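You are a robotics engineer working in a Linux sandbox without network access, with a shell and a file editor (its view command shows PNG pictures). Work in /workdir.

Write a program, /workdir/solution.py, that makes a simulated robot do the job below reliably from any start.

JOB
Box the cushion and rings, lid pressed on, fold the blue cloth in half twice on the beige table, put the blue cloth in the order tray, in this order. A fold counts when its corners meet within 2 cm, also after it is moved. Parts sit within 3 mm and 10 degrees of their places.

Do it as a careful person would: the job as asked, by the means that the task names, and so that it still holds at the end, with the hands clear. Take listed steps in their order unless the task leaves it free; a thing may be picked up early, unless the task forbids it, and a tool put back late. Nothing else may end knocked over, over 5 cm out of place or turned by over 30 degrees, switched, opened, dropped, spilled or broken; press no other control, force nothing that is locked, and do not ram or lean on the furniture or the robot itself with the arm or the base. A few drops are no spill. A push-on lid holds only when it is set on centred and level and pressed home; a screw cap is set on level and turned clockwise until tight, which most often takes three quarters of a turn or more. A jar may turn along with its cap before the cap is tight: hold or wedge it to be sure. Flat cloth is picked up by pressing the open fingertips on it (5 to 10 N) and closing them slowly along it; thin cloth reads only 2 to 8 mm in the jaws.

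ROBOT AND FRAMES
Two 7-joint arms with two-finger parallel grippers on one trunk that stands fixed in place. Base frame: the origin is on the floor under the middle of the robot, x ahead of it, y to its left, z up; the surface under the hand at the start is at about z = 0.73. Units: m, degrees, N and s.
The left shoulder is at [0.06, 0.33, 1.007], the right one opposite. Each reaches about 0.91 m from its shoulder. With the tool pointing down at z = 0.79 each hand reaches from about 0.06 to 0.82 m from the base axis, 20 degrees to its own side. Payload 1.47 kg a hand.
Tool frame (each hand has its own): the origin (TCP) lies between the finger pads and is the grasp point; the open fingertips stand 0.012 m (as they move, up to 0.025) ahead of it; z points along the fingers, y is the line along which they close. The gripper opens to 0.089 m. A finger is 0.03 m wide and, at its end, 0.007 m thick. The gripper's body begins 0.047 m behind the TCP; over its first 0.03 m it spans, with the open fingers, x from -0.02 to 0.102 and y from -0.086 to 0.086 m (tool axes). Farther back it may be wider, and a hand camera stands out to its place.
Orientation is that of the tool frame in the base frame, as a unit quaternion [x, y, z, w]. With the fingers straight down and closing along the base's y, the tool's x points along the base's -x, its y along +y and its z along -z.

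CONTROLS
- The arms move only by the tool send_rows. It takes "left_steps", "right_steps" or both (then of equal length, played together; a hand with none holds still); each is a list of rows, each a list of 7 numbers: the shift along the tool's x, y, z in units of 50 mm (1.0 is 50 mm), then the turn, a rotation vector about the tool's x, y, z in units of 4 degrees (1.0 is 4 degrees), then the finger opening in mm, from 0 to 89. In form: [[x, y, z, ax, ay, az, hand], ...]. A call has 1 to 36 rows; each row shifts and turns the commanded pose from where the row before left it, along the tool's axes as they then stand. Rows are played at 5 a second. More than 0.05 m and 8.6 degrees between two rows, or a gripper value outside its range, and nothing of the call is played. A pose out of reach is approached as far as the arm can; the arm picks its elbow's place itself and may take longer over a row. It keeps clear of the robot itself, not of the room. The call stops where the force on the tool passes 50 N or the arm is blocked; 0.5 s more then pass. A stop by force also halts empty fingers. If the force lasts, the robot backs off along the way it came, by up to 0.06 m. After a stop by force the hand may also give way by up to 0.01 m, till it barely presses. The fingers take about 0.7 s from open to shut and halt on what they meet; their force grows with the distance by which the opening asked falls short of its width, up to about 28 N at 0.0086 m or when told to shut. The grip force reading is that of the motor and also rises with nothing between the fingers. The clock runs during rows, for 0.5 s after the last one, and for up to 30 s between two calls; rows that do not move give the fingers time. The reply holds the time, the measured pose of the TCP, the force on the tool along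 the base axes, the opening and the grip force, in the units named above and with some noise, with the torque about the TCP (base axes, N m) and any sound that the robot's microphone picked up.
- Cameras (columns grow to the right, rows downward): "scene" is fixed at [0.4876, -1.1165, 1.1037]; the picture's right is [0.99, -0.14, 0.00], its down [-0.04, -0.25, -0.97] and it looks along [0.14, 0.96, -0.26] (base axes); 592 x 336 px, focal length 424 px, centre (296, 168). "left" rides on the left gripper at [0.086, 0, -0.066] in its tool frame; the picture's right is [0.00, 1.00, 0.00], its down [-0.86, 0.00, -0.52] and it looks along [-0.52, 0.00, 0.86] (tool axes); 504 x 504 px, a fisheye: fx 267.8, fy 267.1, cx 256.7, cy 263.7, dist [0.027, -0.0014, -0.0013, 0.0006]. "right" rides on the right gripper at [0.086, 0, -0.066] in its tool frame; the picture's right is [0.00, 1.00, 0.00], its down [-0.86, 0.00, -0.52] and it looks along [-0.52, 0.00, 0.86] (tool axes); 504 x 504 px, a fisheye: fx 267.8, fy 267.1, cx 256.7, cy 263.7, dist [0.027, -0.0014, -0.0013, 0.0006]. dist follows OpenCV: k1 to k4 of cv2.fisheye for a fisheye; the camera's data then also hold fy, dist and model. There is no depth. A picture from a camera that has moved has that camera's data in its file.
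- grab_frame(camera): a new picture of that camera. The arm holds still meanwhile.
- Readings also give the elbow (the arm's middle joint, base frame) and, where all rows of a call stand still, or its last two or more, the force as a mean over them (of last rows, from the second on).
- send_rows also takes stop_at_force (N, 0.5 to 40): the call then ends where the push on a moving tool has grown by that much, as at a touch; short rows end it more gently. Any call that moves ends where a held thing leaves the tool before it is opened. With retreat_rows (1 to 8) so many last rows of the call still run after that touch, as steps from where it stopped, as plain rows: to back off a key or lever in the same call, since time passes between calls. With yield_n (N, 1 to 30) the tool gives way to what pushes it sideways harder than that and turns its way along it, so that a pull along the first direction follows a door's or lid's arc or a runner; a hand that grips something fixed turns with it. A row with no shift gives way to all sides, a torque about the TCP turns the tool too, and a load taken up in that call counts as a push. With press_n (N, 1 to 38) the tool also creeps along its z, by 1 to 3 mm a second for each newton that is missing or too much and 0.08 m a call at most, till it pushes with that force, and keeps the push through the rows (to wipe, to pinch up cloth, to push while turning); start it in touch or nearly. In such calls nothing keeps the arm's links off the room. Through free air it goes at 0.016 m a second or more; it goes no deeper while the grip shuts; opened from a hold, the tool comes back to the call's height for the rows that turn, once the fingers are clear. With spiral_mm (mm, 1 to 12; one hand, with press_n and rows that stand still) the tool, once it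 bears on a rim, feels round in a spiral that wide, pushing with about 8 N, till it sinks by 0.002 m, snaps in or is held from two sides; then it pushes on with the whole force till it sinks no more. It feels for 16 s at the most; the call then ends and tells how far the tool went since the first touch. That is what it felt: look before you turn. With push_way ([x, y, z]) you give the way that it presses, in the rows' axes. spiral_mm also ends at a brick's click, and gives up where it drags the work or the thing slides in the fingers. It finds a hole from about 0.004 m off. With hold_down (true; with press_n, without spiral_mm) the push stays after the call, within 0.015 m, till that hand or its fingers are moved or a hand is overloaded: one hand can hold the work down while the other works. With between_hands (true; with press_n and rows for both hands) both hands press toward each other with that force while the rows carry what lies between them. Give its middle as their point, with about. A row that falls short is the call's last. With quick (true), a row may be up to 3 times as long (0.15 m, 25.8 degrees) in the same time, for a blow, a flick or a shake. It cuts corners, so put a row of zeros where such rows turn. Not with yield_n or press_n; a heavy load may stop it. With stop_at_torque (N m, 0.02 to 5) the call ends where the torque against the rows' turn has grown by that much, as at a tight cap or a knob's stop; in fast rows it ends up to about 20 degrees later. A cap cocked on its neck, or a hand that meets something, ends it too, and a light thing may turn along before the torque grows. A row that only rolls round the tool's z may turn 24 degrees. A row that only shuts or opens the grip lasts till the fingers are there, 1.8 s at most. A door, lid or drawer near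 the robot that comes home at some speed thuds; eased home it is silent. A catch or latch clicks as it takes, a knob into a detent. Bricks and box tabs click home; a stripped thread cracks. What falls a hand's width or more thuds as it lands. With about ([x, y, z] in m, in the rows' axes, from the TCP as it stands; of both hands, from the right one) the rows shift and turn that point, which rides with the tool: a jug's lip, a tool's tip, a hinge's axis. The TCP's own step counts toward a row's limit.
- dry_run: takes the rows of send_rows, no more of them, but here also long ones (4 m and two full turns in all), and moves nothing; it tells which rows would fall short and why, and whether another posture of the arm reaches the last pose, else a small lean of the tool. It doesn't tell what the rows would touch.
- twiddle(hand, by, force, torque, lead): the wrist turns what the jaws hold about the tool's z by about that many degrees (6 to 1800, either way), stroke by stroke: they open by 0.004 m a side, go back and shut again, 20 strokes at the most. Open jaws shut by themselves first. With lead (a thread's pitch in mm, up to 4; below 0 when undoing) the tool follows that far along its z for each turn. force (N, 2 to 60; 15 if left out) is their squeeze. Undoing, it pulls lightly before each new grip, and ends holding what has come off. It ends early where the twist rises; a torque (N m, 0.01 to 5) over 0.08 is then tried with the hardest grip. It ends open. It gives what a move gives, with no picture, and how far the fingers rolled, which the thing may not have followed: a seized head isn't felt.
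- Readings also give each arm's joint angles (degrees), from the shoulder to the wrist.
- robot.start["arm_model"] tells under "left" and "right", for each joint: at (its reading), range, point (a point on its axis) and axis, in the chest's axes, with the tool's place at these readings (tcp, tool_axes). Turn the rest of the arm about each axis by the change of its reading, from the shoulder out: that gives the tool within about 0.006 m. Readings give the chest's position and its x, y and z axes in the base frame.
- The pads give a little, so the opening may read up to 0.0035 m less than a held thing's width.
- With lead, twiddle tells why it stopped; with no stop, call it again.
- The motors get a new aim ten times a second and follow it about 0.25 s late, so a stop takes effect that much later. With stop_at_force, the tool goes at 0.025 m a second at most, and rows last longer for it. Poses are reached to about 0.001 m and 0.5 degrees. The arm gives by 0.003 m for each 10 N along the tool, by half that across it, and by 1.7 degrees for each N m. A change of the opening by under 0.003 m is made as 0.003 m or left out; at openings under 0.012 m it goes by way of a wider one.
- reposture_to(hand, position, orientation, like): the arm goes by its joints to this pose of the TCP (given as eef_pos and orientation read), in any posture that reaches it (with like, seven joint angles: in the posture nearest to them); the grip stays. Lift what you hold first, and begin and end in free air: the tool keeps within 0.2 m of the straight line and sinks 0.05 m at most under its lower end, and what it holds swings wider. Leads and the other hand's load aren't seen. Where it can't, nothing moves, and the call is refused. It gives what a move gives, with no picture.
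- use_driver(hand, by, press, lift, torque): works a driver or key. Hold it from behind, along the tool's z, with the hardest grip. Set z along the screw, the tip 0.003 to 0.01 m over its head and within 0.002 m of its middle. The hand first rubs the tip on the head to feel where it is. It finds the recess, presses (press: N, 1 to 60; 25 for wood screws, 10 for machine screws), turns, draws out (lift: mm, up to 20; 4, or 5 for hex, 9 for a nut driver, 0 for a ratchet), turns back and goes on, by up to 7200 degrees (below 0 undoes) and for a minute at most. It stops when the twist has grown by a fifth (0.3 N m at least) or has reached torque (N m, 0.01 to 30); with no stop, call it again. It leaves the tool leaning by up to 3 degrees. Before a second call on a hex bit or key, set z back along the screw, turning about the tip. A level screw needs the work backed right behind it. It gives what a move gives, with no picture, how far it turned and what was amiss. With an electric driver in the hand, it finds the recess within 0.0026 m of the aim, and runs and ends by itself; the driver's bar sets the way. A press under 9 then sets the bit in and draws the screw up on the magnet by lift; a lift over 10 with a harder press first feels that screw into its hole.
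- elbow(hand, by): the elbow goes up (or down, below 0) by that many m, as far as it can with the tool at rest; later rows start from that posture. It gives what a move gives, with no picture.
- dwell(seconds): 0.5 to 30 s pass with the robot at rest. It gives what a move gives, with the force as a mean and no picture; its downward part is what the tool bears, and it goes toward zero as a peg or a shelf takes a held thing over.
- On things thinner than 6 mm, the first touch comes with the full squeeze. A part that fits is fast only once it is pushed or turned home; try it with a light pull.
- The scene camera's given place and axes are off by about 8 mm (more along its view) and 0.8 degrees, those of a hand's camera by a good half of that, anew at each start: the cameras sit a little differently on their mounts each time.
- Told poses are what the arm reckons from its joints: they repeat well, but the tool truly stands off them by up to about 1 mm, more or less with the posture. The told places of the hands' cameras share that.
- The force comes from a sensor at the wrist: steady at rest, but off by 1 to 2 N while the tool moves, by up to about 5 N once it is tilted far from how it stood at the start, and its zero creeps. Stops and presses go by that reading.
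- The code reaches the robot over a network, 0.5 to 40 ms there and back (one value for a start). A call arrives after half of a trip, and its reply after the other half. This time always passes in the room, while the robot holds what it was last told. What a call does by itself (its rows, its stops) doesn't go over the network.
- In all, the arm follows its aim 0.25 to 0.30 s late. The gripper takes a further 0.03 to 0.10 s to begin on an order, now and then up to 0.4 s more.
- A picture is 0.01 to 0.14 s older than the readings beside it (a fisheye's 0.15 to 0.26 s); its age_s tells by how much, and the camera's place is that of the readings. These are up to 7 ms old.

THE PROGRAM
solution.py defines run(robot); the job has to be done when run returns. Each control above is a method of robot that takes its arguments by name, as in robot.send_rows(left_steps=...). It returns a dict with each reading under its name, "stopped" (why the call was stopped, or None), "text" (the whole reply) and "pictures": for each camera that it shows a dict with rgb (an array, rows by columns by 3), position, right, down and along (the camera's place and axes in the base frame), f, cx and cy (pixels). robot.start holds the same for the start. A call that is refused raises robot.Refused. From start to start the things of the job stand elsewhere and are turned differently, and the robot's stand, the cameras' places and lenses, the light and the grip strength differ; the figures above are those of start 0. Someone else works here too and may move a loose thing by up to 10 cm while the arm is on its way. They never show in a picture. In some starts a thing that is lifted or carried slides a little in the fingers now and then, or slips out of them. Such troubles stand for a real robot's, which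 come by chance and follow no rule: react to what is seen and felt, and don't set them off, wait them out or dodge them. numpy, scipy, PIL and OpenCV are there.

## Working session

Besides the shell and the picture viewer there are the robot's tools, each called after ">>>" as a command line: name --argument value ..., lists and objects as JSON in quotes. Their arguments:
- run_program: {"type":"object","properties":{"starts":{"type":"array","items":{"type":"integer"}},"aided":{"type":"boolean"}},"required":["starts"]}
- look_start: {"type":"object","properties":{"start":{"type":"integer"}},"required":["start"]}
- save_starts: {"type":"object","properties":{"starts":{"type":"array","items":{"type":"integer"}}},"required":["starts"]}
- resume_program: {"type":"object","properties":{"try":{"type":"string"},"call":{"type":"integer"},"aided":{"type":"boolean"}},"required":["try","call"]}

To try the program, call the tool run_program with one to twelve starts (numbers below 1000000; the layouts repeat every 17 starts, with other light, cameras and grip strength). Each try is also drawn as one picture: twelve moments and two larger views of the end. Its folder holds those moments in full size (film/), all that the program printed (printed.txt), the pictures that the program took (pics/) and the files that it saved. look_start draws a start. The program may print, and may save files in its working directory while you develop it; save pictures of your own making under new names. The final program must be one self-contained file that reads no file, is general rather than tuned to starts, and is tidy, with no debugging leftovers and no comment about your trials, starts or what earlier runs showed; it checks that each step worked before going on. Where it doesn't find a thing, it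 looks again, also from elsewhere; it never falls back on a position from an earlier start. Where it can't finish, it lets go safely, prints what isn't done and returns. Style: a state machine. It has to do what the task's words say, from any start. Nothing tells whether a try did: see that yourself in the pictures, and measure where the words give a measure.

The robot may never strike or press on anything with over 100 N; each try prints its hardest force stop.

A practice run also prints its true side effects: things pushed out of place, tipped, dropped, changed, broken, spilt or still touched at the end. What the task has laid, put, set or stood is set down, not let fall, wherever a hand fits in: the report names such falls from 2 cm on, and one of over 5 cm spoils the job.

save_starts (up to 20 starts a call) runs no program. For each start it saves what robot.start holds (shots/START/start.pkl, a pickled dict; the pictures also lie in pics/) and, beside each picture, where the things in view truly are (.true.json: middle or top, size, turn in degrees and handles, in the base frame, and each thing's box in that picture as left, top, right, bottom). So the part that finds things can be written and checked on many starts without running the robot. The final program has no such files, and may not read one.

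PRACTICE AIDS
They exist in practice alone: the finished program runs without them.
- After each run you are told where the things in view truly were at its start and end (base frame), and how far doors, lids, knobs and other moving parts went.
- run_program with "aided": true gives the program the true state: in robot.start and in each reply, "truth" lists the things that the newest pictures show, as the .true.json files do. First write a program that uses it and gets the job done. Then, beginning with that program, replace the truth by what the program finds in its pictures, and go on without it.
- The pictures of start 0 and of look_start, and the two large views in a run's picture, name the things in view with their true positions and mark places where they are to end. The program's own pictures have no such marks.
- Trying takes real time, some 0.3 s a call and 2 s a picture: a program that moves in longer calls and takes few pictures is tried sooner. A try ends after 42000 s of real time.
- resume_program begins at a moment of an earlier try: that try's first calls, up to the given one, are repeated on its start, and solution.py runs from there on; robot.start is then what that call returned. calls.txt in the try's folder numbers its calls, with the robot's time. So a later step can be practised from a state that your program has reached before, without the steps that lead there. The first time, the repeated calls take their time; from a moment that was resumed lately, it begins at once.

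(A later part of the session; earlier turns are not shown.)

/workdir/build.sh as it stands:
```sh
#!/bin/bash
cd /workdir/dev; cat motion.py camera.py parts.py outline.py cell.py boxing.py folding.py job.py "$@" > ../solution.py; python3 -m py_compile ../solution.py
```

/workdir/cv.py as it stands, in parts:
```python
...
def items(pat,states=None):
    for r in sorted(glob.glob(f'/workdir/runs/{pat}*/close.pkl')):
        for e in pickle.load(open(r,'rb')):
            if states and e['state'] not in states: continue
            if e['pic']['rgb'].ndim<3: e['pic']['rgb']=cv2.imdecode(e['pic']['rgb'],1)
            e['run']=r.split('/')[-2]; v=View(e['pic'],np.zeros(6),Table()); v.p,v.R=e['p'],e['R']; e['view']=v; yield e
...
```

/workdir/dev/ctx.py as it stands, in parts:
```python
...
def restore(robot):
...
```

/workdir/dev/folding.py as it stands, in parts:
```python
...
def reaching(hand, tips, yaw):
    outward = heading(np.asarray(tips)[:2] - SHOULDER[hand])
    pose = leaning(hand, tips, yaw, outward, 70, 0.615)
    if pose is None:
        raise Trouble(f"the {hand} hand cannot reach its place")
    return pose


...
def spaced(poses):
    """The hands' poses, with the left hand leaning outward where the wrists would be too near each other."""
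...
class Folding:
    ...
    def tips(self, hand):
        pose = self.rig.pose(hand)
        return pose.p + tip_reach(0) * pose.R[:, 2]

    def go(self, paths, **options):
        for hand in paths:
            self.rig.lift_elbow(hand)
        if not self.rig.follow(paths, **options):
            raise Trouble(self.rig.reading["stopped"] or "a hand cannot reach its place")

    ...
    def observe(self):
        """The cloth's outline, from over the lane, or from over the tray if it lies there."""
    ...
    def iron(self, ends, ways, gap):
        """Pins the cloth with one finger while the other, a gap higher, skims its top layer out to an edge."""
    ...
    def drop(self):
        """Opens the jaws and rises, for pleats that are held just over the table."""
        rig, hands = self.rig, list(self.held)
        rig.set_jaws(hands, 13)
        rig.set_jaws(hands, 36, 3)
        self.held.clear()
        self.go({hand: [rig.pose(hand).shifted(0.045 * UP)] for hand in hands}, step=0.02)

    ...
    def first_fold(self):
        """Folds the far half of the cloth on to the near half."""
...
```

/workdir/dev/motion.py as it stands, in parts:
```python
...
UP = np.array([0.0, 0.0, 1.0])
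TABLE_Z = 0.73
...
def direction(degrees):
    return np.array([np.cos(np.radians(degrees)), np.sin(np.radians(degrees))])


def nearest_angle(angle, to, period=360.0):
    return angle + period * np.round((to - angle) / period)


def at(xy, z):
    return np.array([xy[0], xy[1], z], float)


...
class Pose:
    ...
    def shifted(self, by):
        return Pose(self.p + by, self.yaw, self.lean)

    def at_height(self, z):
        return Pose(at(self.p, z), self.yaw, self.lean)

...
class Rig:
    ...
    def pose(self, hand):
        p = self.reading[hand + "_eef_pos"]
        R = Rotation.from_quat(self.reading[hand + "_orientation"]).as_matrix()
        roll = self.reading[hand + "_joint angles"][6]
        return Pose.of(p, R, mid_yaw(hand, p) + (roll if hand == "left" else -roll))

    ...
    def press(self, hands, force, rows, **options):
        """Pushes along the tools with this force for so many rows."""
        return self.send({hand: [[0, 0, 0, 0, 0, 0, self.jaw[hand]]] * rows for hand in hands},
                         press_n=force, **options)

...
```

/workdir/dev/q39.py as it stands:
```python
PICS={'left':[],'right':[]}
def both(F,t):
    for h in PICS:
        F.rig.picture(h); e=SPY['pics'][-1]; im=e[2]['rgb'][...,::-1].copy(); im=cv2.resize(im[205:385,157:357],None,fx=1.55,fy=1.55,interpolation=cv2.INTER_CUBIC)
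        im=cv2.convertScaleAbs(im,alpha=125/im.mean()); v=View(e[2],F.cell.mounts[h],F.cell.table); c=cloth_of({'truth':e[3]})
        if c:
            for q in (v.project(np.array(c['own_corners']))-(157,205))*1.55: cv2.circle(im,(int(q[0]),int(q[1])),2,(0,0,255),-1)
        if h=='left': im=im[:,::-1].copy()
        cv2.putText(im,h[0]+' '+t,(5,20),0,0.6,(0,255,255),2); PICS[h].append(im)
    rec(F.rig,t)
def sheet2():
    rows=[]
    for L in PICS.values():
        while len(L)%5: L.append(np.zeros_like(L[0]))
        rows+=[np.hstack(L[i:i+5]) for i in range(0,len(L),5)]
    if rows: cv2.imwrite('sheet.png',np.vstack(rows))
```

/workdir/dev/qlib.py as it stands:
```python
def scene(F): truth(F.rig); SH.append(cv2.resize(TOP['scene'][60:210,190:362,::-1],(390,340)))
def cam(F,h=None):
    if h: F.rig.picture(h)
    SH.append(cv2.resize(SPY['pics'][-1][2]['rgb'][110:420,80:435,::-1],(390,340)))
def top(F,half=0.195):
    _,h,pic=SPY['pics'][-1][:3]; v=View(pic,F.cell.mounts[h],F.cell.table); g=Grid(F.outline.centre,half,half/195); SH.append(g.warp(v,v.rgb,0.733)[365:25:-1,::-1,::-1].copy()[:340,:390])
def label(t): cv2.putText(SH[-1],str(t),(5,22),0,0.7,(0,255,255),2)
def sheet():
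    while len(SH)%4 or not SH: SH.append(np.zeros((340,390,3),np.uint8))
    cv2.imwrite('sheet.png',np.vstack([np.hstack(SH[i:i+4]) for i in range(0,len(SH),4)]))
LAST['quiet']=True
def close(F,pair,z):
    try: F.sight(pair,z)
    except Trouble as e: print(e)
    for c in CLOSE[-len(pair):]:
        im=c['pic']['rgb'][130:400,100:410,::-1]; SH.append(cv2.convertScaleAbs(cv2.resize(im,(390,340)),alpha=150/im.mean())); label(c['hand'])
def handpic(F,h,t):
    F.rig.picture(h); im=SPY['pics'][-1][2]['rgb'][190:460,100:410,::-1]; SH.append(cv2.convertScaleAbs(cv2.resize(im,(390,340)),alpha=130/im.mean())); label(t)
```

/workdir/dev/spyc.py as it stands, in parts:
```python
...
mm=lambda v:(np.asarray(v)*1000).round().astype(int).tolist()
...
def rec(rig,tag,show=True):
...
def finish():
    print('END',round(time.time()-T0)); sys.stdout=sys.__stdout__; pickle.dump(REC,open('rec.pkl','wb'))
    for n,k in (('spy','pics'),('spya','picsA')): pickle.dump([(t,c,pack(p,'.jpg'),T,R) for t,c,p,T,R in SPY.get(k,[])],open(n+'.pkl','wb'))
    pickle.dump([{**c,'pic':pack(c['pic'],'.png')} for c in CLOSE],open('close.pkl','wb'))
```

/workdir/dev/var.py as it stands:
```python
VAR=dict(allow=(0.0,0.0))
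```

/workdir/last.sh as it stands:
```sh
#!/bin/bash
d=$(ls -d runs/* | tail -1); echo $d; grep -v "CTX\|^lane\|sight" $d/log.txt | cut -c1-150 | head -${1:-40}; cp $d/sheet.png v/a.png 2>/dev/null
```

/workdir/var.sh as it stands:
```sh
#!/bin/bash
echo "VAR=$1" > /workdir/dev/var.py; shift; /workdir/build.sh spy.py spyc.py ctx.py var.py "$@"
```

View /workdir/v/a.png

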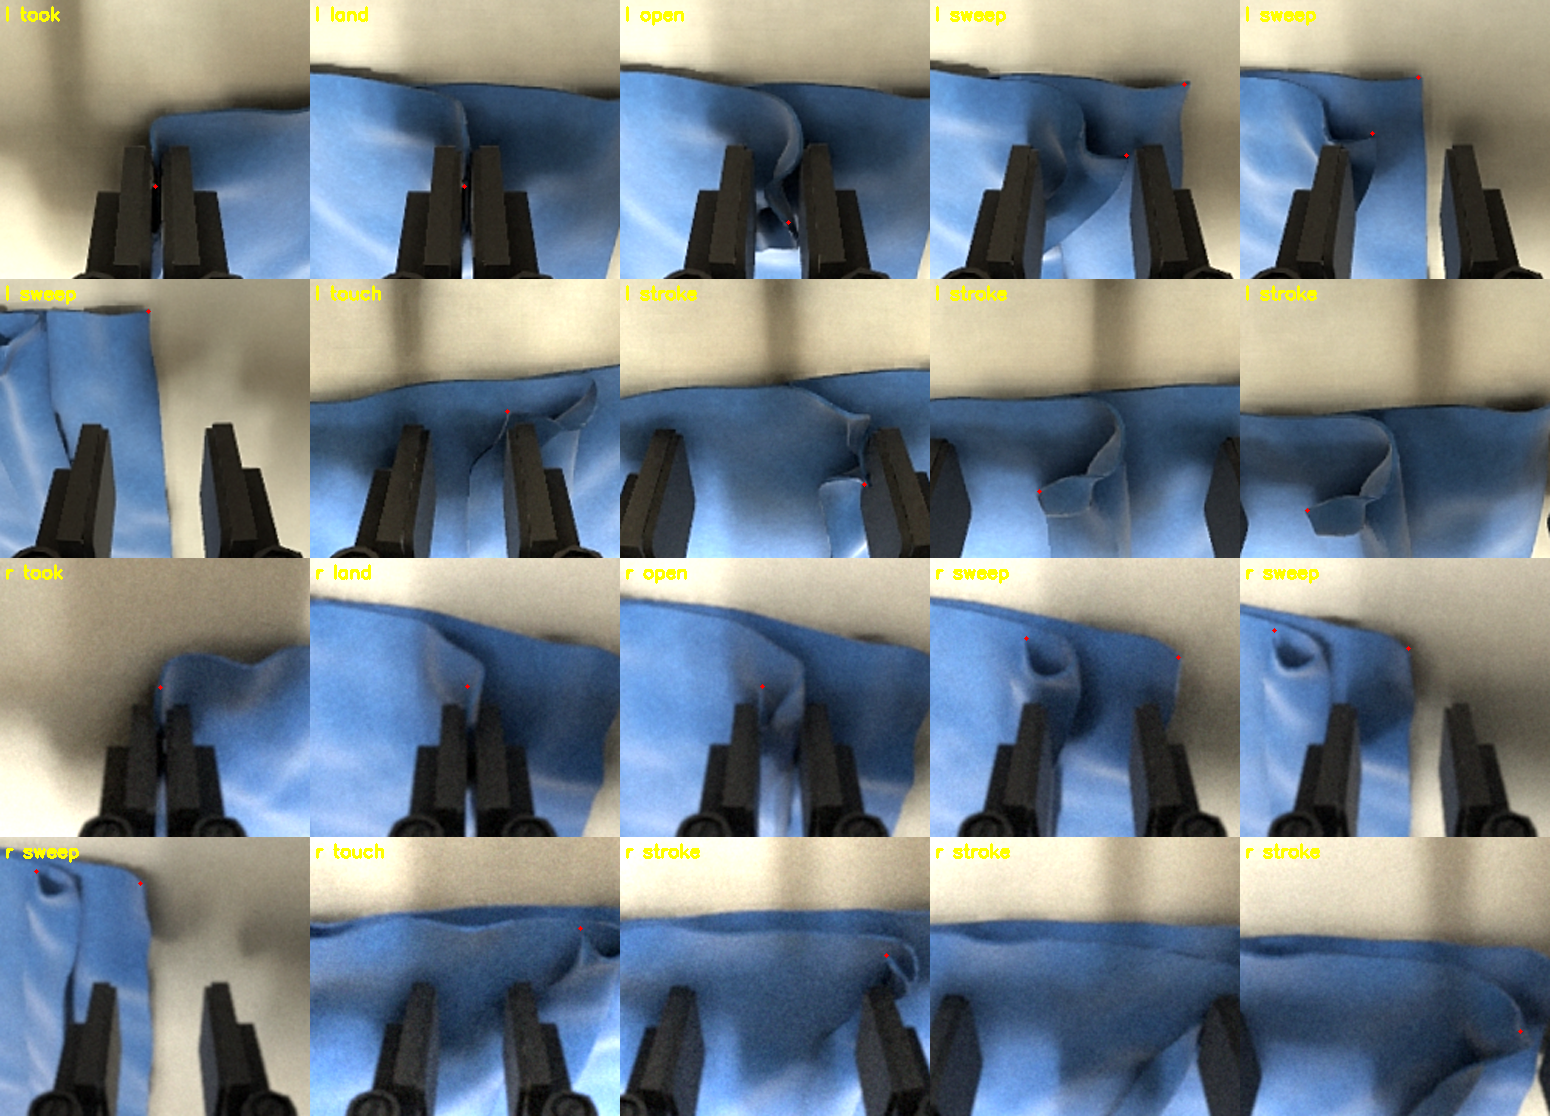

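```bash
cd /workdir; sed -n 101,110p dev/motion.py; grep -n "def follow" -A32 dev/motion.py | cut -c1-150; cat > dev/q41.py <<'E'
def pat(F,places,way,jaw,force):
    yaws={h:nearest_angle(way+90,180,180) for h in places}
    down=spaced({h:reaching(h,at(xy,TABLE_Z+0.001),yaws[h]) for h,xy in places.items()})
    F.go({h:[F.rig.pose(h).at_height(p.p[2]+0.06),p.shifted(0.06*UP)] for h,p in down.items()},jaw=jaw,step=0.03)
    F.go({h:[p.shifted(0.005*UP)] for h,p in down.items()},step=0.008)
    F.rig.press(places,force,5)
    F.go({h:[p.shifted(0.05*UP)] for h,p in down.items()},step=0.02); rec(F.rig,'pat')
def tip_flap(F,way):
    rig, ahead = F.rig, direction(way); both(F,'land')
    ends = {hand: F.tips(hand)[:2] + F.FLAP * ahead for hand in F.held}; ways=dict.fromkeys(ends,way); inw={h:direction(way+90*F.SIDE[h]) for h in ends}
    F.drop(); both(F,'drop')
    if VAR.get('lock'): pat(F,{h:ends[h]-0.143*ahead+0.01*inw[h] for h in ends},way+90,50,8); both(F,'lock')
    for back,ins,turn,gap in VAR['irons']:
        F.iron({h:ends[h]-back*ahead+ins*inw[h] for h in ends},{h:way-turn*F.SIDE[h] for h in ends},gap); both(F,'iron')
def run(robot):
    job=restore(robot); F=job.folding; rig=F.rig
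    try:
        F.outline=F.observe(); f=F.fold; to=F.touch
        F.touch=lambda p,n:(to(p,n),print('      touch z',[mm(F.tips(h)[2]-TABLE_Z) for h in ('right','left')]))
        F.fold=lambda s,e,n,a:f(s,e,n,VAR['allow']); F.iron_corners=lambda *a:None; F.tip_flap=lambda w:tip_flap(F,w)
        F.first_fold(); F.observe()
    except Trouble as e: print('TROUBLE',e)
    finally: sheet2(); finish()
E
sed -i 's/im\[205:385,157:357\],None,fx=1.55,fy=1.55/im[170:386,137:377],None,fx=1.29,fy=1.29/; s/-(157,205))\*1.55/-(137,170))*1.29/; s/^    rec(F.rig,t)/    if t=="land": rec(F.rig,t)/' dev/q39.py
./var.sh "dict(allow=(0.0,0.0),lock=1,irons=[(0.04,0,0,0.004),(0,0,0,0.004),(0,-0.028,45,0.002)])" qlib.py q39.py q41.py
```

```text
def in_reach(hand, pose, farthest=0.635):
    """Whether the wrist would be neither too near the shoulder nor too far from it."""
    along = pose.R[:, 2]
    wrist = pose.p - 0.247 * along - at(SHOULDER[hand], SHOULDER_Z)
    wrist -= 0.076 * unit(wrist - (wrist @ along) * along)
    return 0.108 < np.linalg.norm(wrist) < farthest


# --------------------------------------------------------------------------
# Motion
182:    def follow(self, paths, jaw=None, step=0.045, turn=8.0, rest=0, **options):
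183-        """Plays a list of poses for each hand; False if it was stopped or fell short."""
184-        poses = self.sample(paths, step, turn)
185-        for hand in poses:
186-            poses[hand] += poses[hand][-1:] * rest
187-        for first in range(0, len(next(iter(poses.values()))), 36):
188-            rows = {hand: self.rows(hand, poses[hand][first:first + 36], jaw) for hand in poses}
189-            if not self.send(rows, **options):
190-                return False
191-        return True
192-
193-    def move(self, hand, *poses, **options):
194-        return self.follow({hand: list(poses)}, **options)
195-
196-    def unwind(self, hand):
197-        """Untwists an upper arm that has crept round, since its elbow would swing out sideways."""
198-        if abs(self.reading[hand + "_joint angles"][2]) < 40:
199-            return
200-        self.move(hand, self.pose(hand).at_height(max(self.pose(hand).p[2], TABLE_Z + 0.15)), step=0.02)
201-        joints, now = self.reading[hand + "_joint angles"], self.pose(hand)
202-        aim = heading(now.p[:2] - SHOULDER[hand]) * (1 if hand == "right" else -1)
203-        roll = (now.yaw - mid_yaw(hand, now.p)) * (1 if hand == "left" else -1)
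204-        try:
205-            self.reading = self.robot.reposture_to(
206-                hand=hand, position=now.p.tolist(), orientation=Rotation.from_matrix(now.R).as_quat().tolist(),
207-                like=[aim, 0.0, 0.0, joints[3], 0.0, joints[5], float(np.clip(roll, -170, 170))])
208-        except self.robot.Refused:
209-            pass
210-
211-    def lift_elbow(self, hand):
212-        """Brings the elbow back over the line from shoulder to hand if it has swung aside."""
213-        elbow = np.array(self.reading[hand + "_elbow"])[:2] - SHOULDER[hand]
214-        if abs(elbow @ direction(heading(self.pose(hand).p[:2] - SHOULDER[hand]) + 90)) > 0.08:
```

>>> resume_program --try "127_start92" --call 514 --aided true

```text
start 92: the program ran to its end; ended at 960 s after 82 calls; force stops 0; side effects: none; picture: runs/135_start92/film.png
truly, at the start (base frame, m): ring box middle [0.479, -0.032, 0.738], turned 5.0 degrees; ring cushion middle [0.529, -0.284, 0.747], turned -161.0 degrees; copper ring middle [0.385, -0.2, 0.75], turned -110.0 degrees; copper ring middle [0.526, -0.119, 0.741], turned -130.0 degrees; copper ring middle [0.311, -0.214, 0.75], turned 80.0 degrees; ring box lid middle [0.51, -0.215, 0.751], turned 177.0 degrees; blue cloth middle [0.482, 0.215, 0.746], its own corners [[0.531, 0.117, 0.731], [0.491, 0.215, 0.731], [0.406, 0.355, 0.731], [0.553, 0.213, 0.731]], 26% lying open; beige table top [0.646, 0.152, 0.73], turned 90.0 degrees; order tray top [0.44, 0.492, 0.734], turned -105.0 degrees; grey work board middle [0.38, -0.213, 0.737], turned -84.0 degrees; order tray middle [0.44, 0.492, 0.744], turned -105.0 degrees
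truly, at the end (base frame, m): ring box middle [0.692, -0.252, 0.738], turned -2.0 degrees; ring box lid middle [0.692, -0.252, 0.762], turned 178.0 degrees; blue cloth middle [0.457, 0.151, 0.733], its own corners [[0.396, 0.315, 0.734], [0.369, 0.001, 0.739], [0.37, 0.005, 0.744], [0.397, 0.313, 0.739]], 51% lying open; beige table top [0.646, 0.152, 0.73], turned 90.0 degrees; order tray top [0.44, 0.492, 0.734], turned -105.0 degrees; order tray middle [0.44, 0.492, 0.744], turned -105.0 degrees; grey work board middle [0.38, -0.214, 0.737], turned -84.0 degrees
```

```bash
cd /workdir; ./last.sh
```

```text
runs/135_start92
 874.3 observe top1 cover 1.06 true [300, 310, 308, 309] quad [310, 313, 303, 306] flaw 10
      touch z [-1, -2]
 888.1 pinch l 3.2mm 4N r 2.5mm 28N
 896.2   first_ land     45,7,19 41,-25,35 slid 4,-1 5,1
 900.0   first_ dropped  48,2,1 53,-16,27 slid 3,-1 4,0
 908.6   first_ pat      47,2,1 54,-16,26 slid 5,0 6,1
      touch z [4, 4]
 925.6   first_ ironed   45,2,3 9,-16,3 slid 2,0 -1,3
      touch z [4, 3]
 939.1   first_ ironed   3,7,2 7,-7,3 slid -2,2 -11,0
      touch z [3, 2]
 953.6   first_ ironed   1,4,5 1,-2,5 slid 0,3 -13,-1
 959.6 observe top2 cover 0.55 true [5, 315, 6, 309] quad [158, 318, 152, 316] flaw 5
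END 218
```

View /workdir/v/a.png

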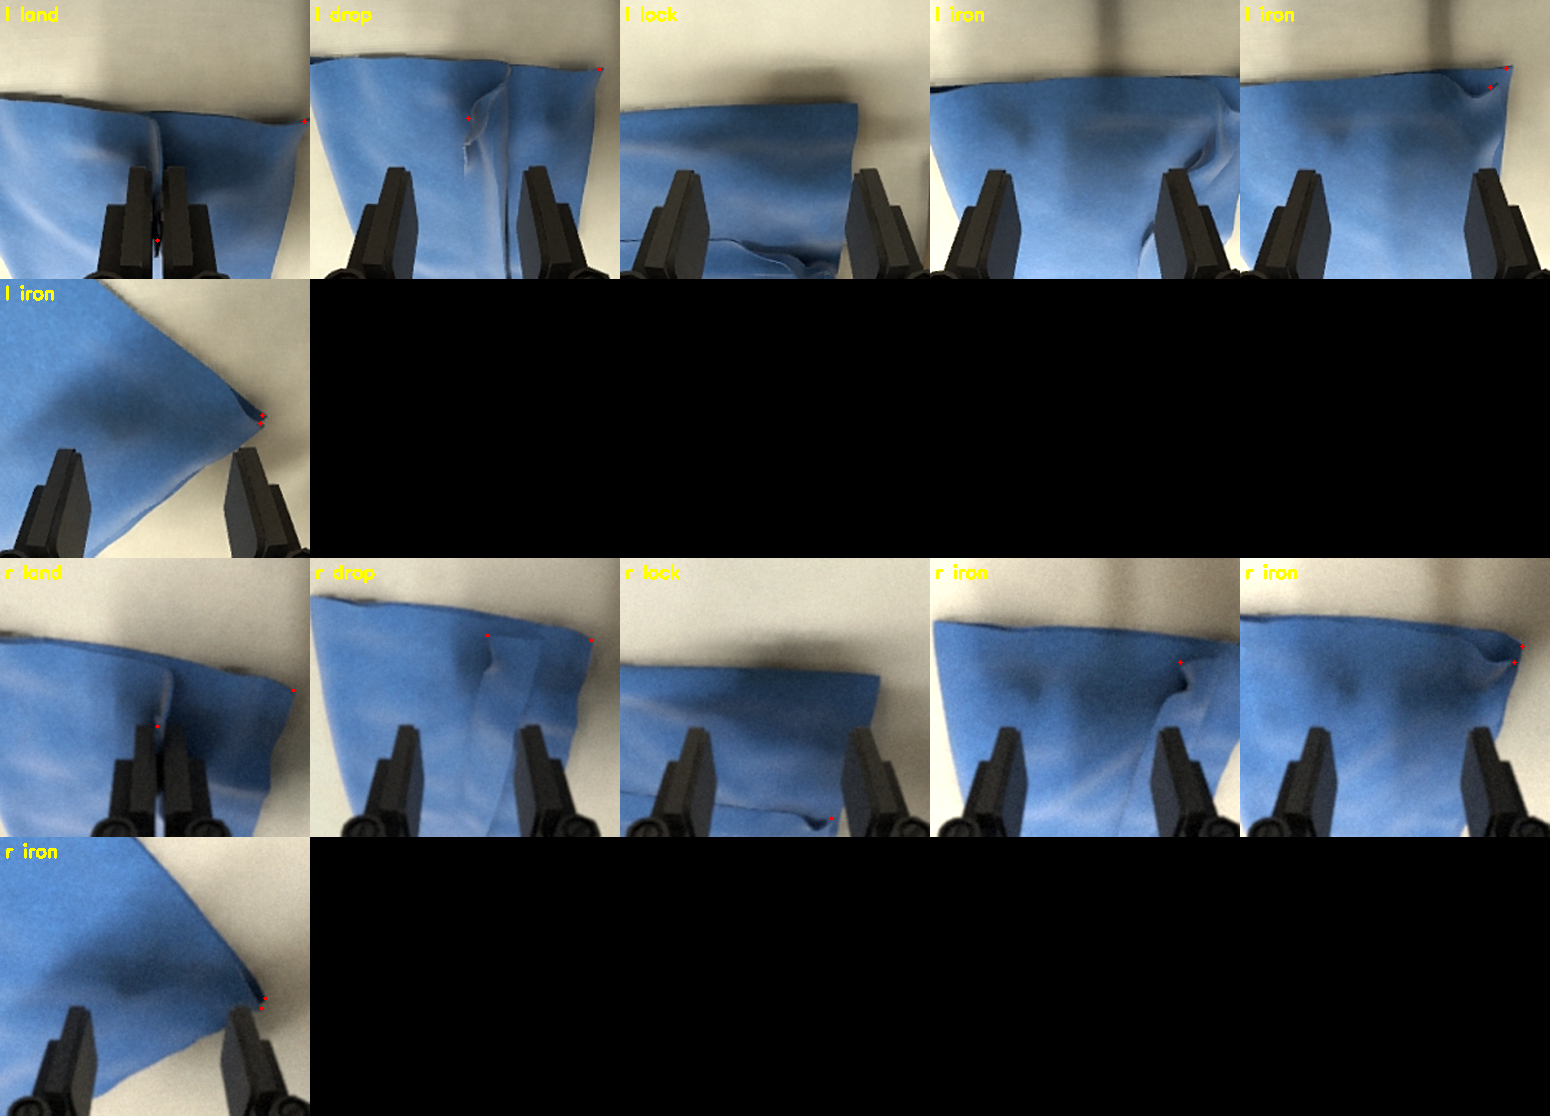

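```bash
cd /workdir; cat dev/q41.py; echo ------; cat dev/q39.py; echo ------; cat dev/qlib.py; echo -----; cat var.sh last.sh build.sh
```

```text
def pat(F,places,way,jaw,force):
    yaws={h:nearest_angle(way+90,180,180) for h in places}
    down=spaced({h:reaching(h,at(xy,TABLE_Z+0.001),yaws[h]) for h,xy in places.items()})
    F.go({h:[F.rig.pose(h).at_height(p.p[2]+0.06),p.shifted(0.06*UP)] for h,p in down.items()},jaw=jaw,step=0.03)
    F.go({h:[p.shifted(0.005*UP)] for h,p in down.items()},step=0.008)
    F.rig.press(places,force,5)
    F.go({h:[p.shifted(0.05*UP)] for h,p in down.items()},step=0.02); rec(F.rig,'pat')
def tip_flap(F,way):
    rig, ahead = F.rig, direction(way); both(F,'land')
    ends = {hand: F.tips(hand)[:2] + F.FLAP * ahead for hand in F.held}; ways=dict.fromkeys(ends,way); inw={h:direction(way+90*F.SIDE[h]) for h in ends}
    F.drop(); both(F,'drop')
    if VAR.get('lock'): pat(F,{h:ends[h]-0.143*ahead+0.01*inw[h] for h in ends},way+90,50,8); both(F,'lock')
    for back,ins,turn,gap in VAR['irons']:
        F.iron({h:ends[h]-back*ahead+ins*inw[h] for h in ends},{h:way-turn*F.SIDE[h] for h in ends},gap); both(F,'iron')
def run(robot):
    job=restore(robot); F=job.folding; rig=F.rig
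    try:
        F.outline=F.observe(); f=F.fold; to=F.touch
        F.touch=lambda p,n:(to(p,n),print('      touch z',[mm(F.tips(h)[2]-TABLE_Z) for h in ('right','left')]))
        F.fold=lambda s,e,n,a:f(s,e,n,VAR['allow']); F.iron_corners=lambda *a:None; F.tip_flap=lambda w:tip_flap(F,w)
        F.first_fold(); F.observe()
    except Trouble as e: print('TROUBLE',e)
    finally: sheet2(); finish()
------
PICS={'left':[],'right':[]}
def both(F,t):
    for h in PICS:
        F.rig.picture(h); e=SPY['pics'][-1]; im=e[2]['rgb'][...,::-1].copy(); im=cv2.resize(im[170:386,137:377],None,fx=1.29,fy=1.29,interpolation=cv2.INTER_CUBIC)
        im=cv2.convertScaleAbs(im,alpha=125/im.mean()); v=View(e[2],F.cell.mounts[h],F.cell.table); c=cloth_of({'truth':e[3]})
        if c:
            for q in (v.project(np.array(c['own_corners']))-(137,170))*1.29: cv2.circle(im,(int(q[0]),int(q[1])),2,(0,0,255),-1)
        if h=='left': im=im[:,::-1].copy()
        cv2.putText(im,h[0]+' '+t,(5,20),0,0.6,(0,255,255),2); PICS[h].append(im)
    if t=="land": rec(F.rig,t)
def sheet2():
    rows=[]
    for L in PICS.values():
        while len(L)%5: L.append(np.zeros_like(L[0]))
        rows+=[np.hstack(L[i:i+5]) for i in range(0,len(L),5)]
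    if rows: cv2.imwrite('sheet.png',np.vstack(rows))
------
def scene(F): truth(F.rig); SH.append(cv2.resize(TOP['scene'][60:210,190:362,::-1],(390,340)))
def cam(F,h=None):
    if h: F.rig.picture(h)
    SH.append(cv2.resize(SPY['pics'][-1][2]['rgb'][110:420,80:435,::-1],(390,340)))
def top(F,half=0.195):
    _,h,pic=SPY['pics'][-1][:3]; v=View(pic,F.cell.mounts[h],F.cell.table); g=Grid(F.outline.centre,half,half/195); SH.append(g.warp(v,v.rgb,0.733)[365:25:-1,::-1,::-1].copy()[:340,:390])
def label(t): cv2.putText(SH[-1],str(t),(5,22),0,0.7,(0,255,255),2)
def sheet():
    while len(SH)%4 or not SH: SH.append(np.zeros((340,390,3),np.uint8))
    cv2.imwrite('sheet.png',np.vstack([np.hstack(SH[i:i+4]) for i in range(0,len(SH),4)]))
LAST['quiet']=True
def close(F,pair,z):
    try: F.sight(pair,z)
    except Trouble as e: print(e)
    for c in CLOSE[-len(pair):]:
        im=c['pic']['rgb'][130:400,100:410,::-1]; SH.append(cv2.convertScaleAbs(cv2.resize(im,(390,340)),alpha=150/im.mean())); label(c['hand'])
def handpic(F,h,t):
    F.rig.picture(h); im=SPY['pics'][-1][2]['rgb'][190:460,100:410,::-1]; SH.append(cv2.convertScaleAbs(cv2.resize(im,(390,340)),alpha=130/im.mean())); label(t)
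-----
#!/bin/bash
echo "VAR=$1" > /workdir/dev/var.py; shift; /workdir/build.sh spy.py spyc.py ctx.py var.py "$@"
#!/bin/bash
d=$(ls -d runs/* | tail -1); echo $d; grep -v "CTX\|^lane\|sight" $d/log.txt | cut -c1-150 | head -${1:-40}; cp $d/sheet.png v/a.png 2>/dev/null
#!/bin/bash
cd /workdir/dev; cat motion.py camera.py parts.py outline.py cell.py boxing.py folding.py job.py "$@" > ../solution.py; python3 -m py_compile ../solution.py
```

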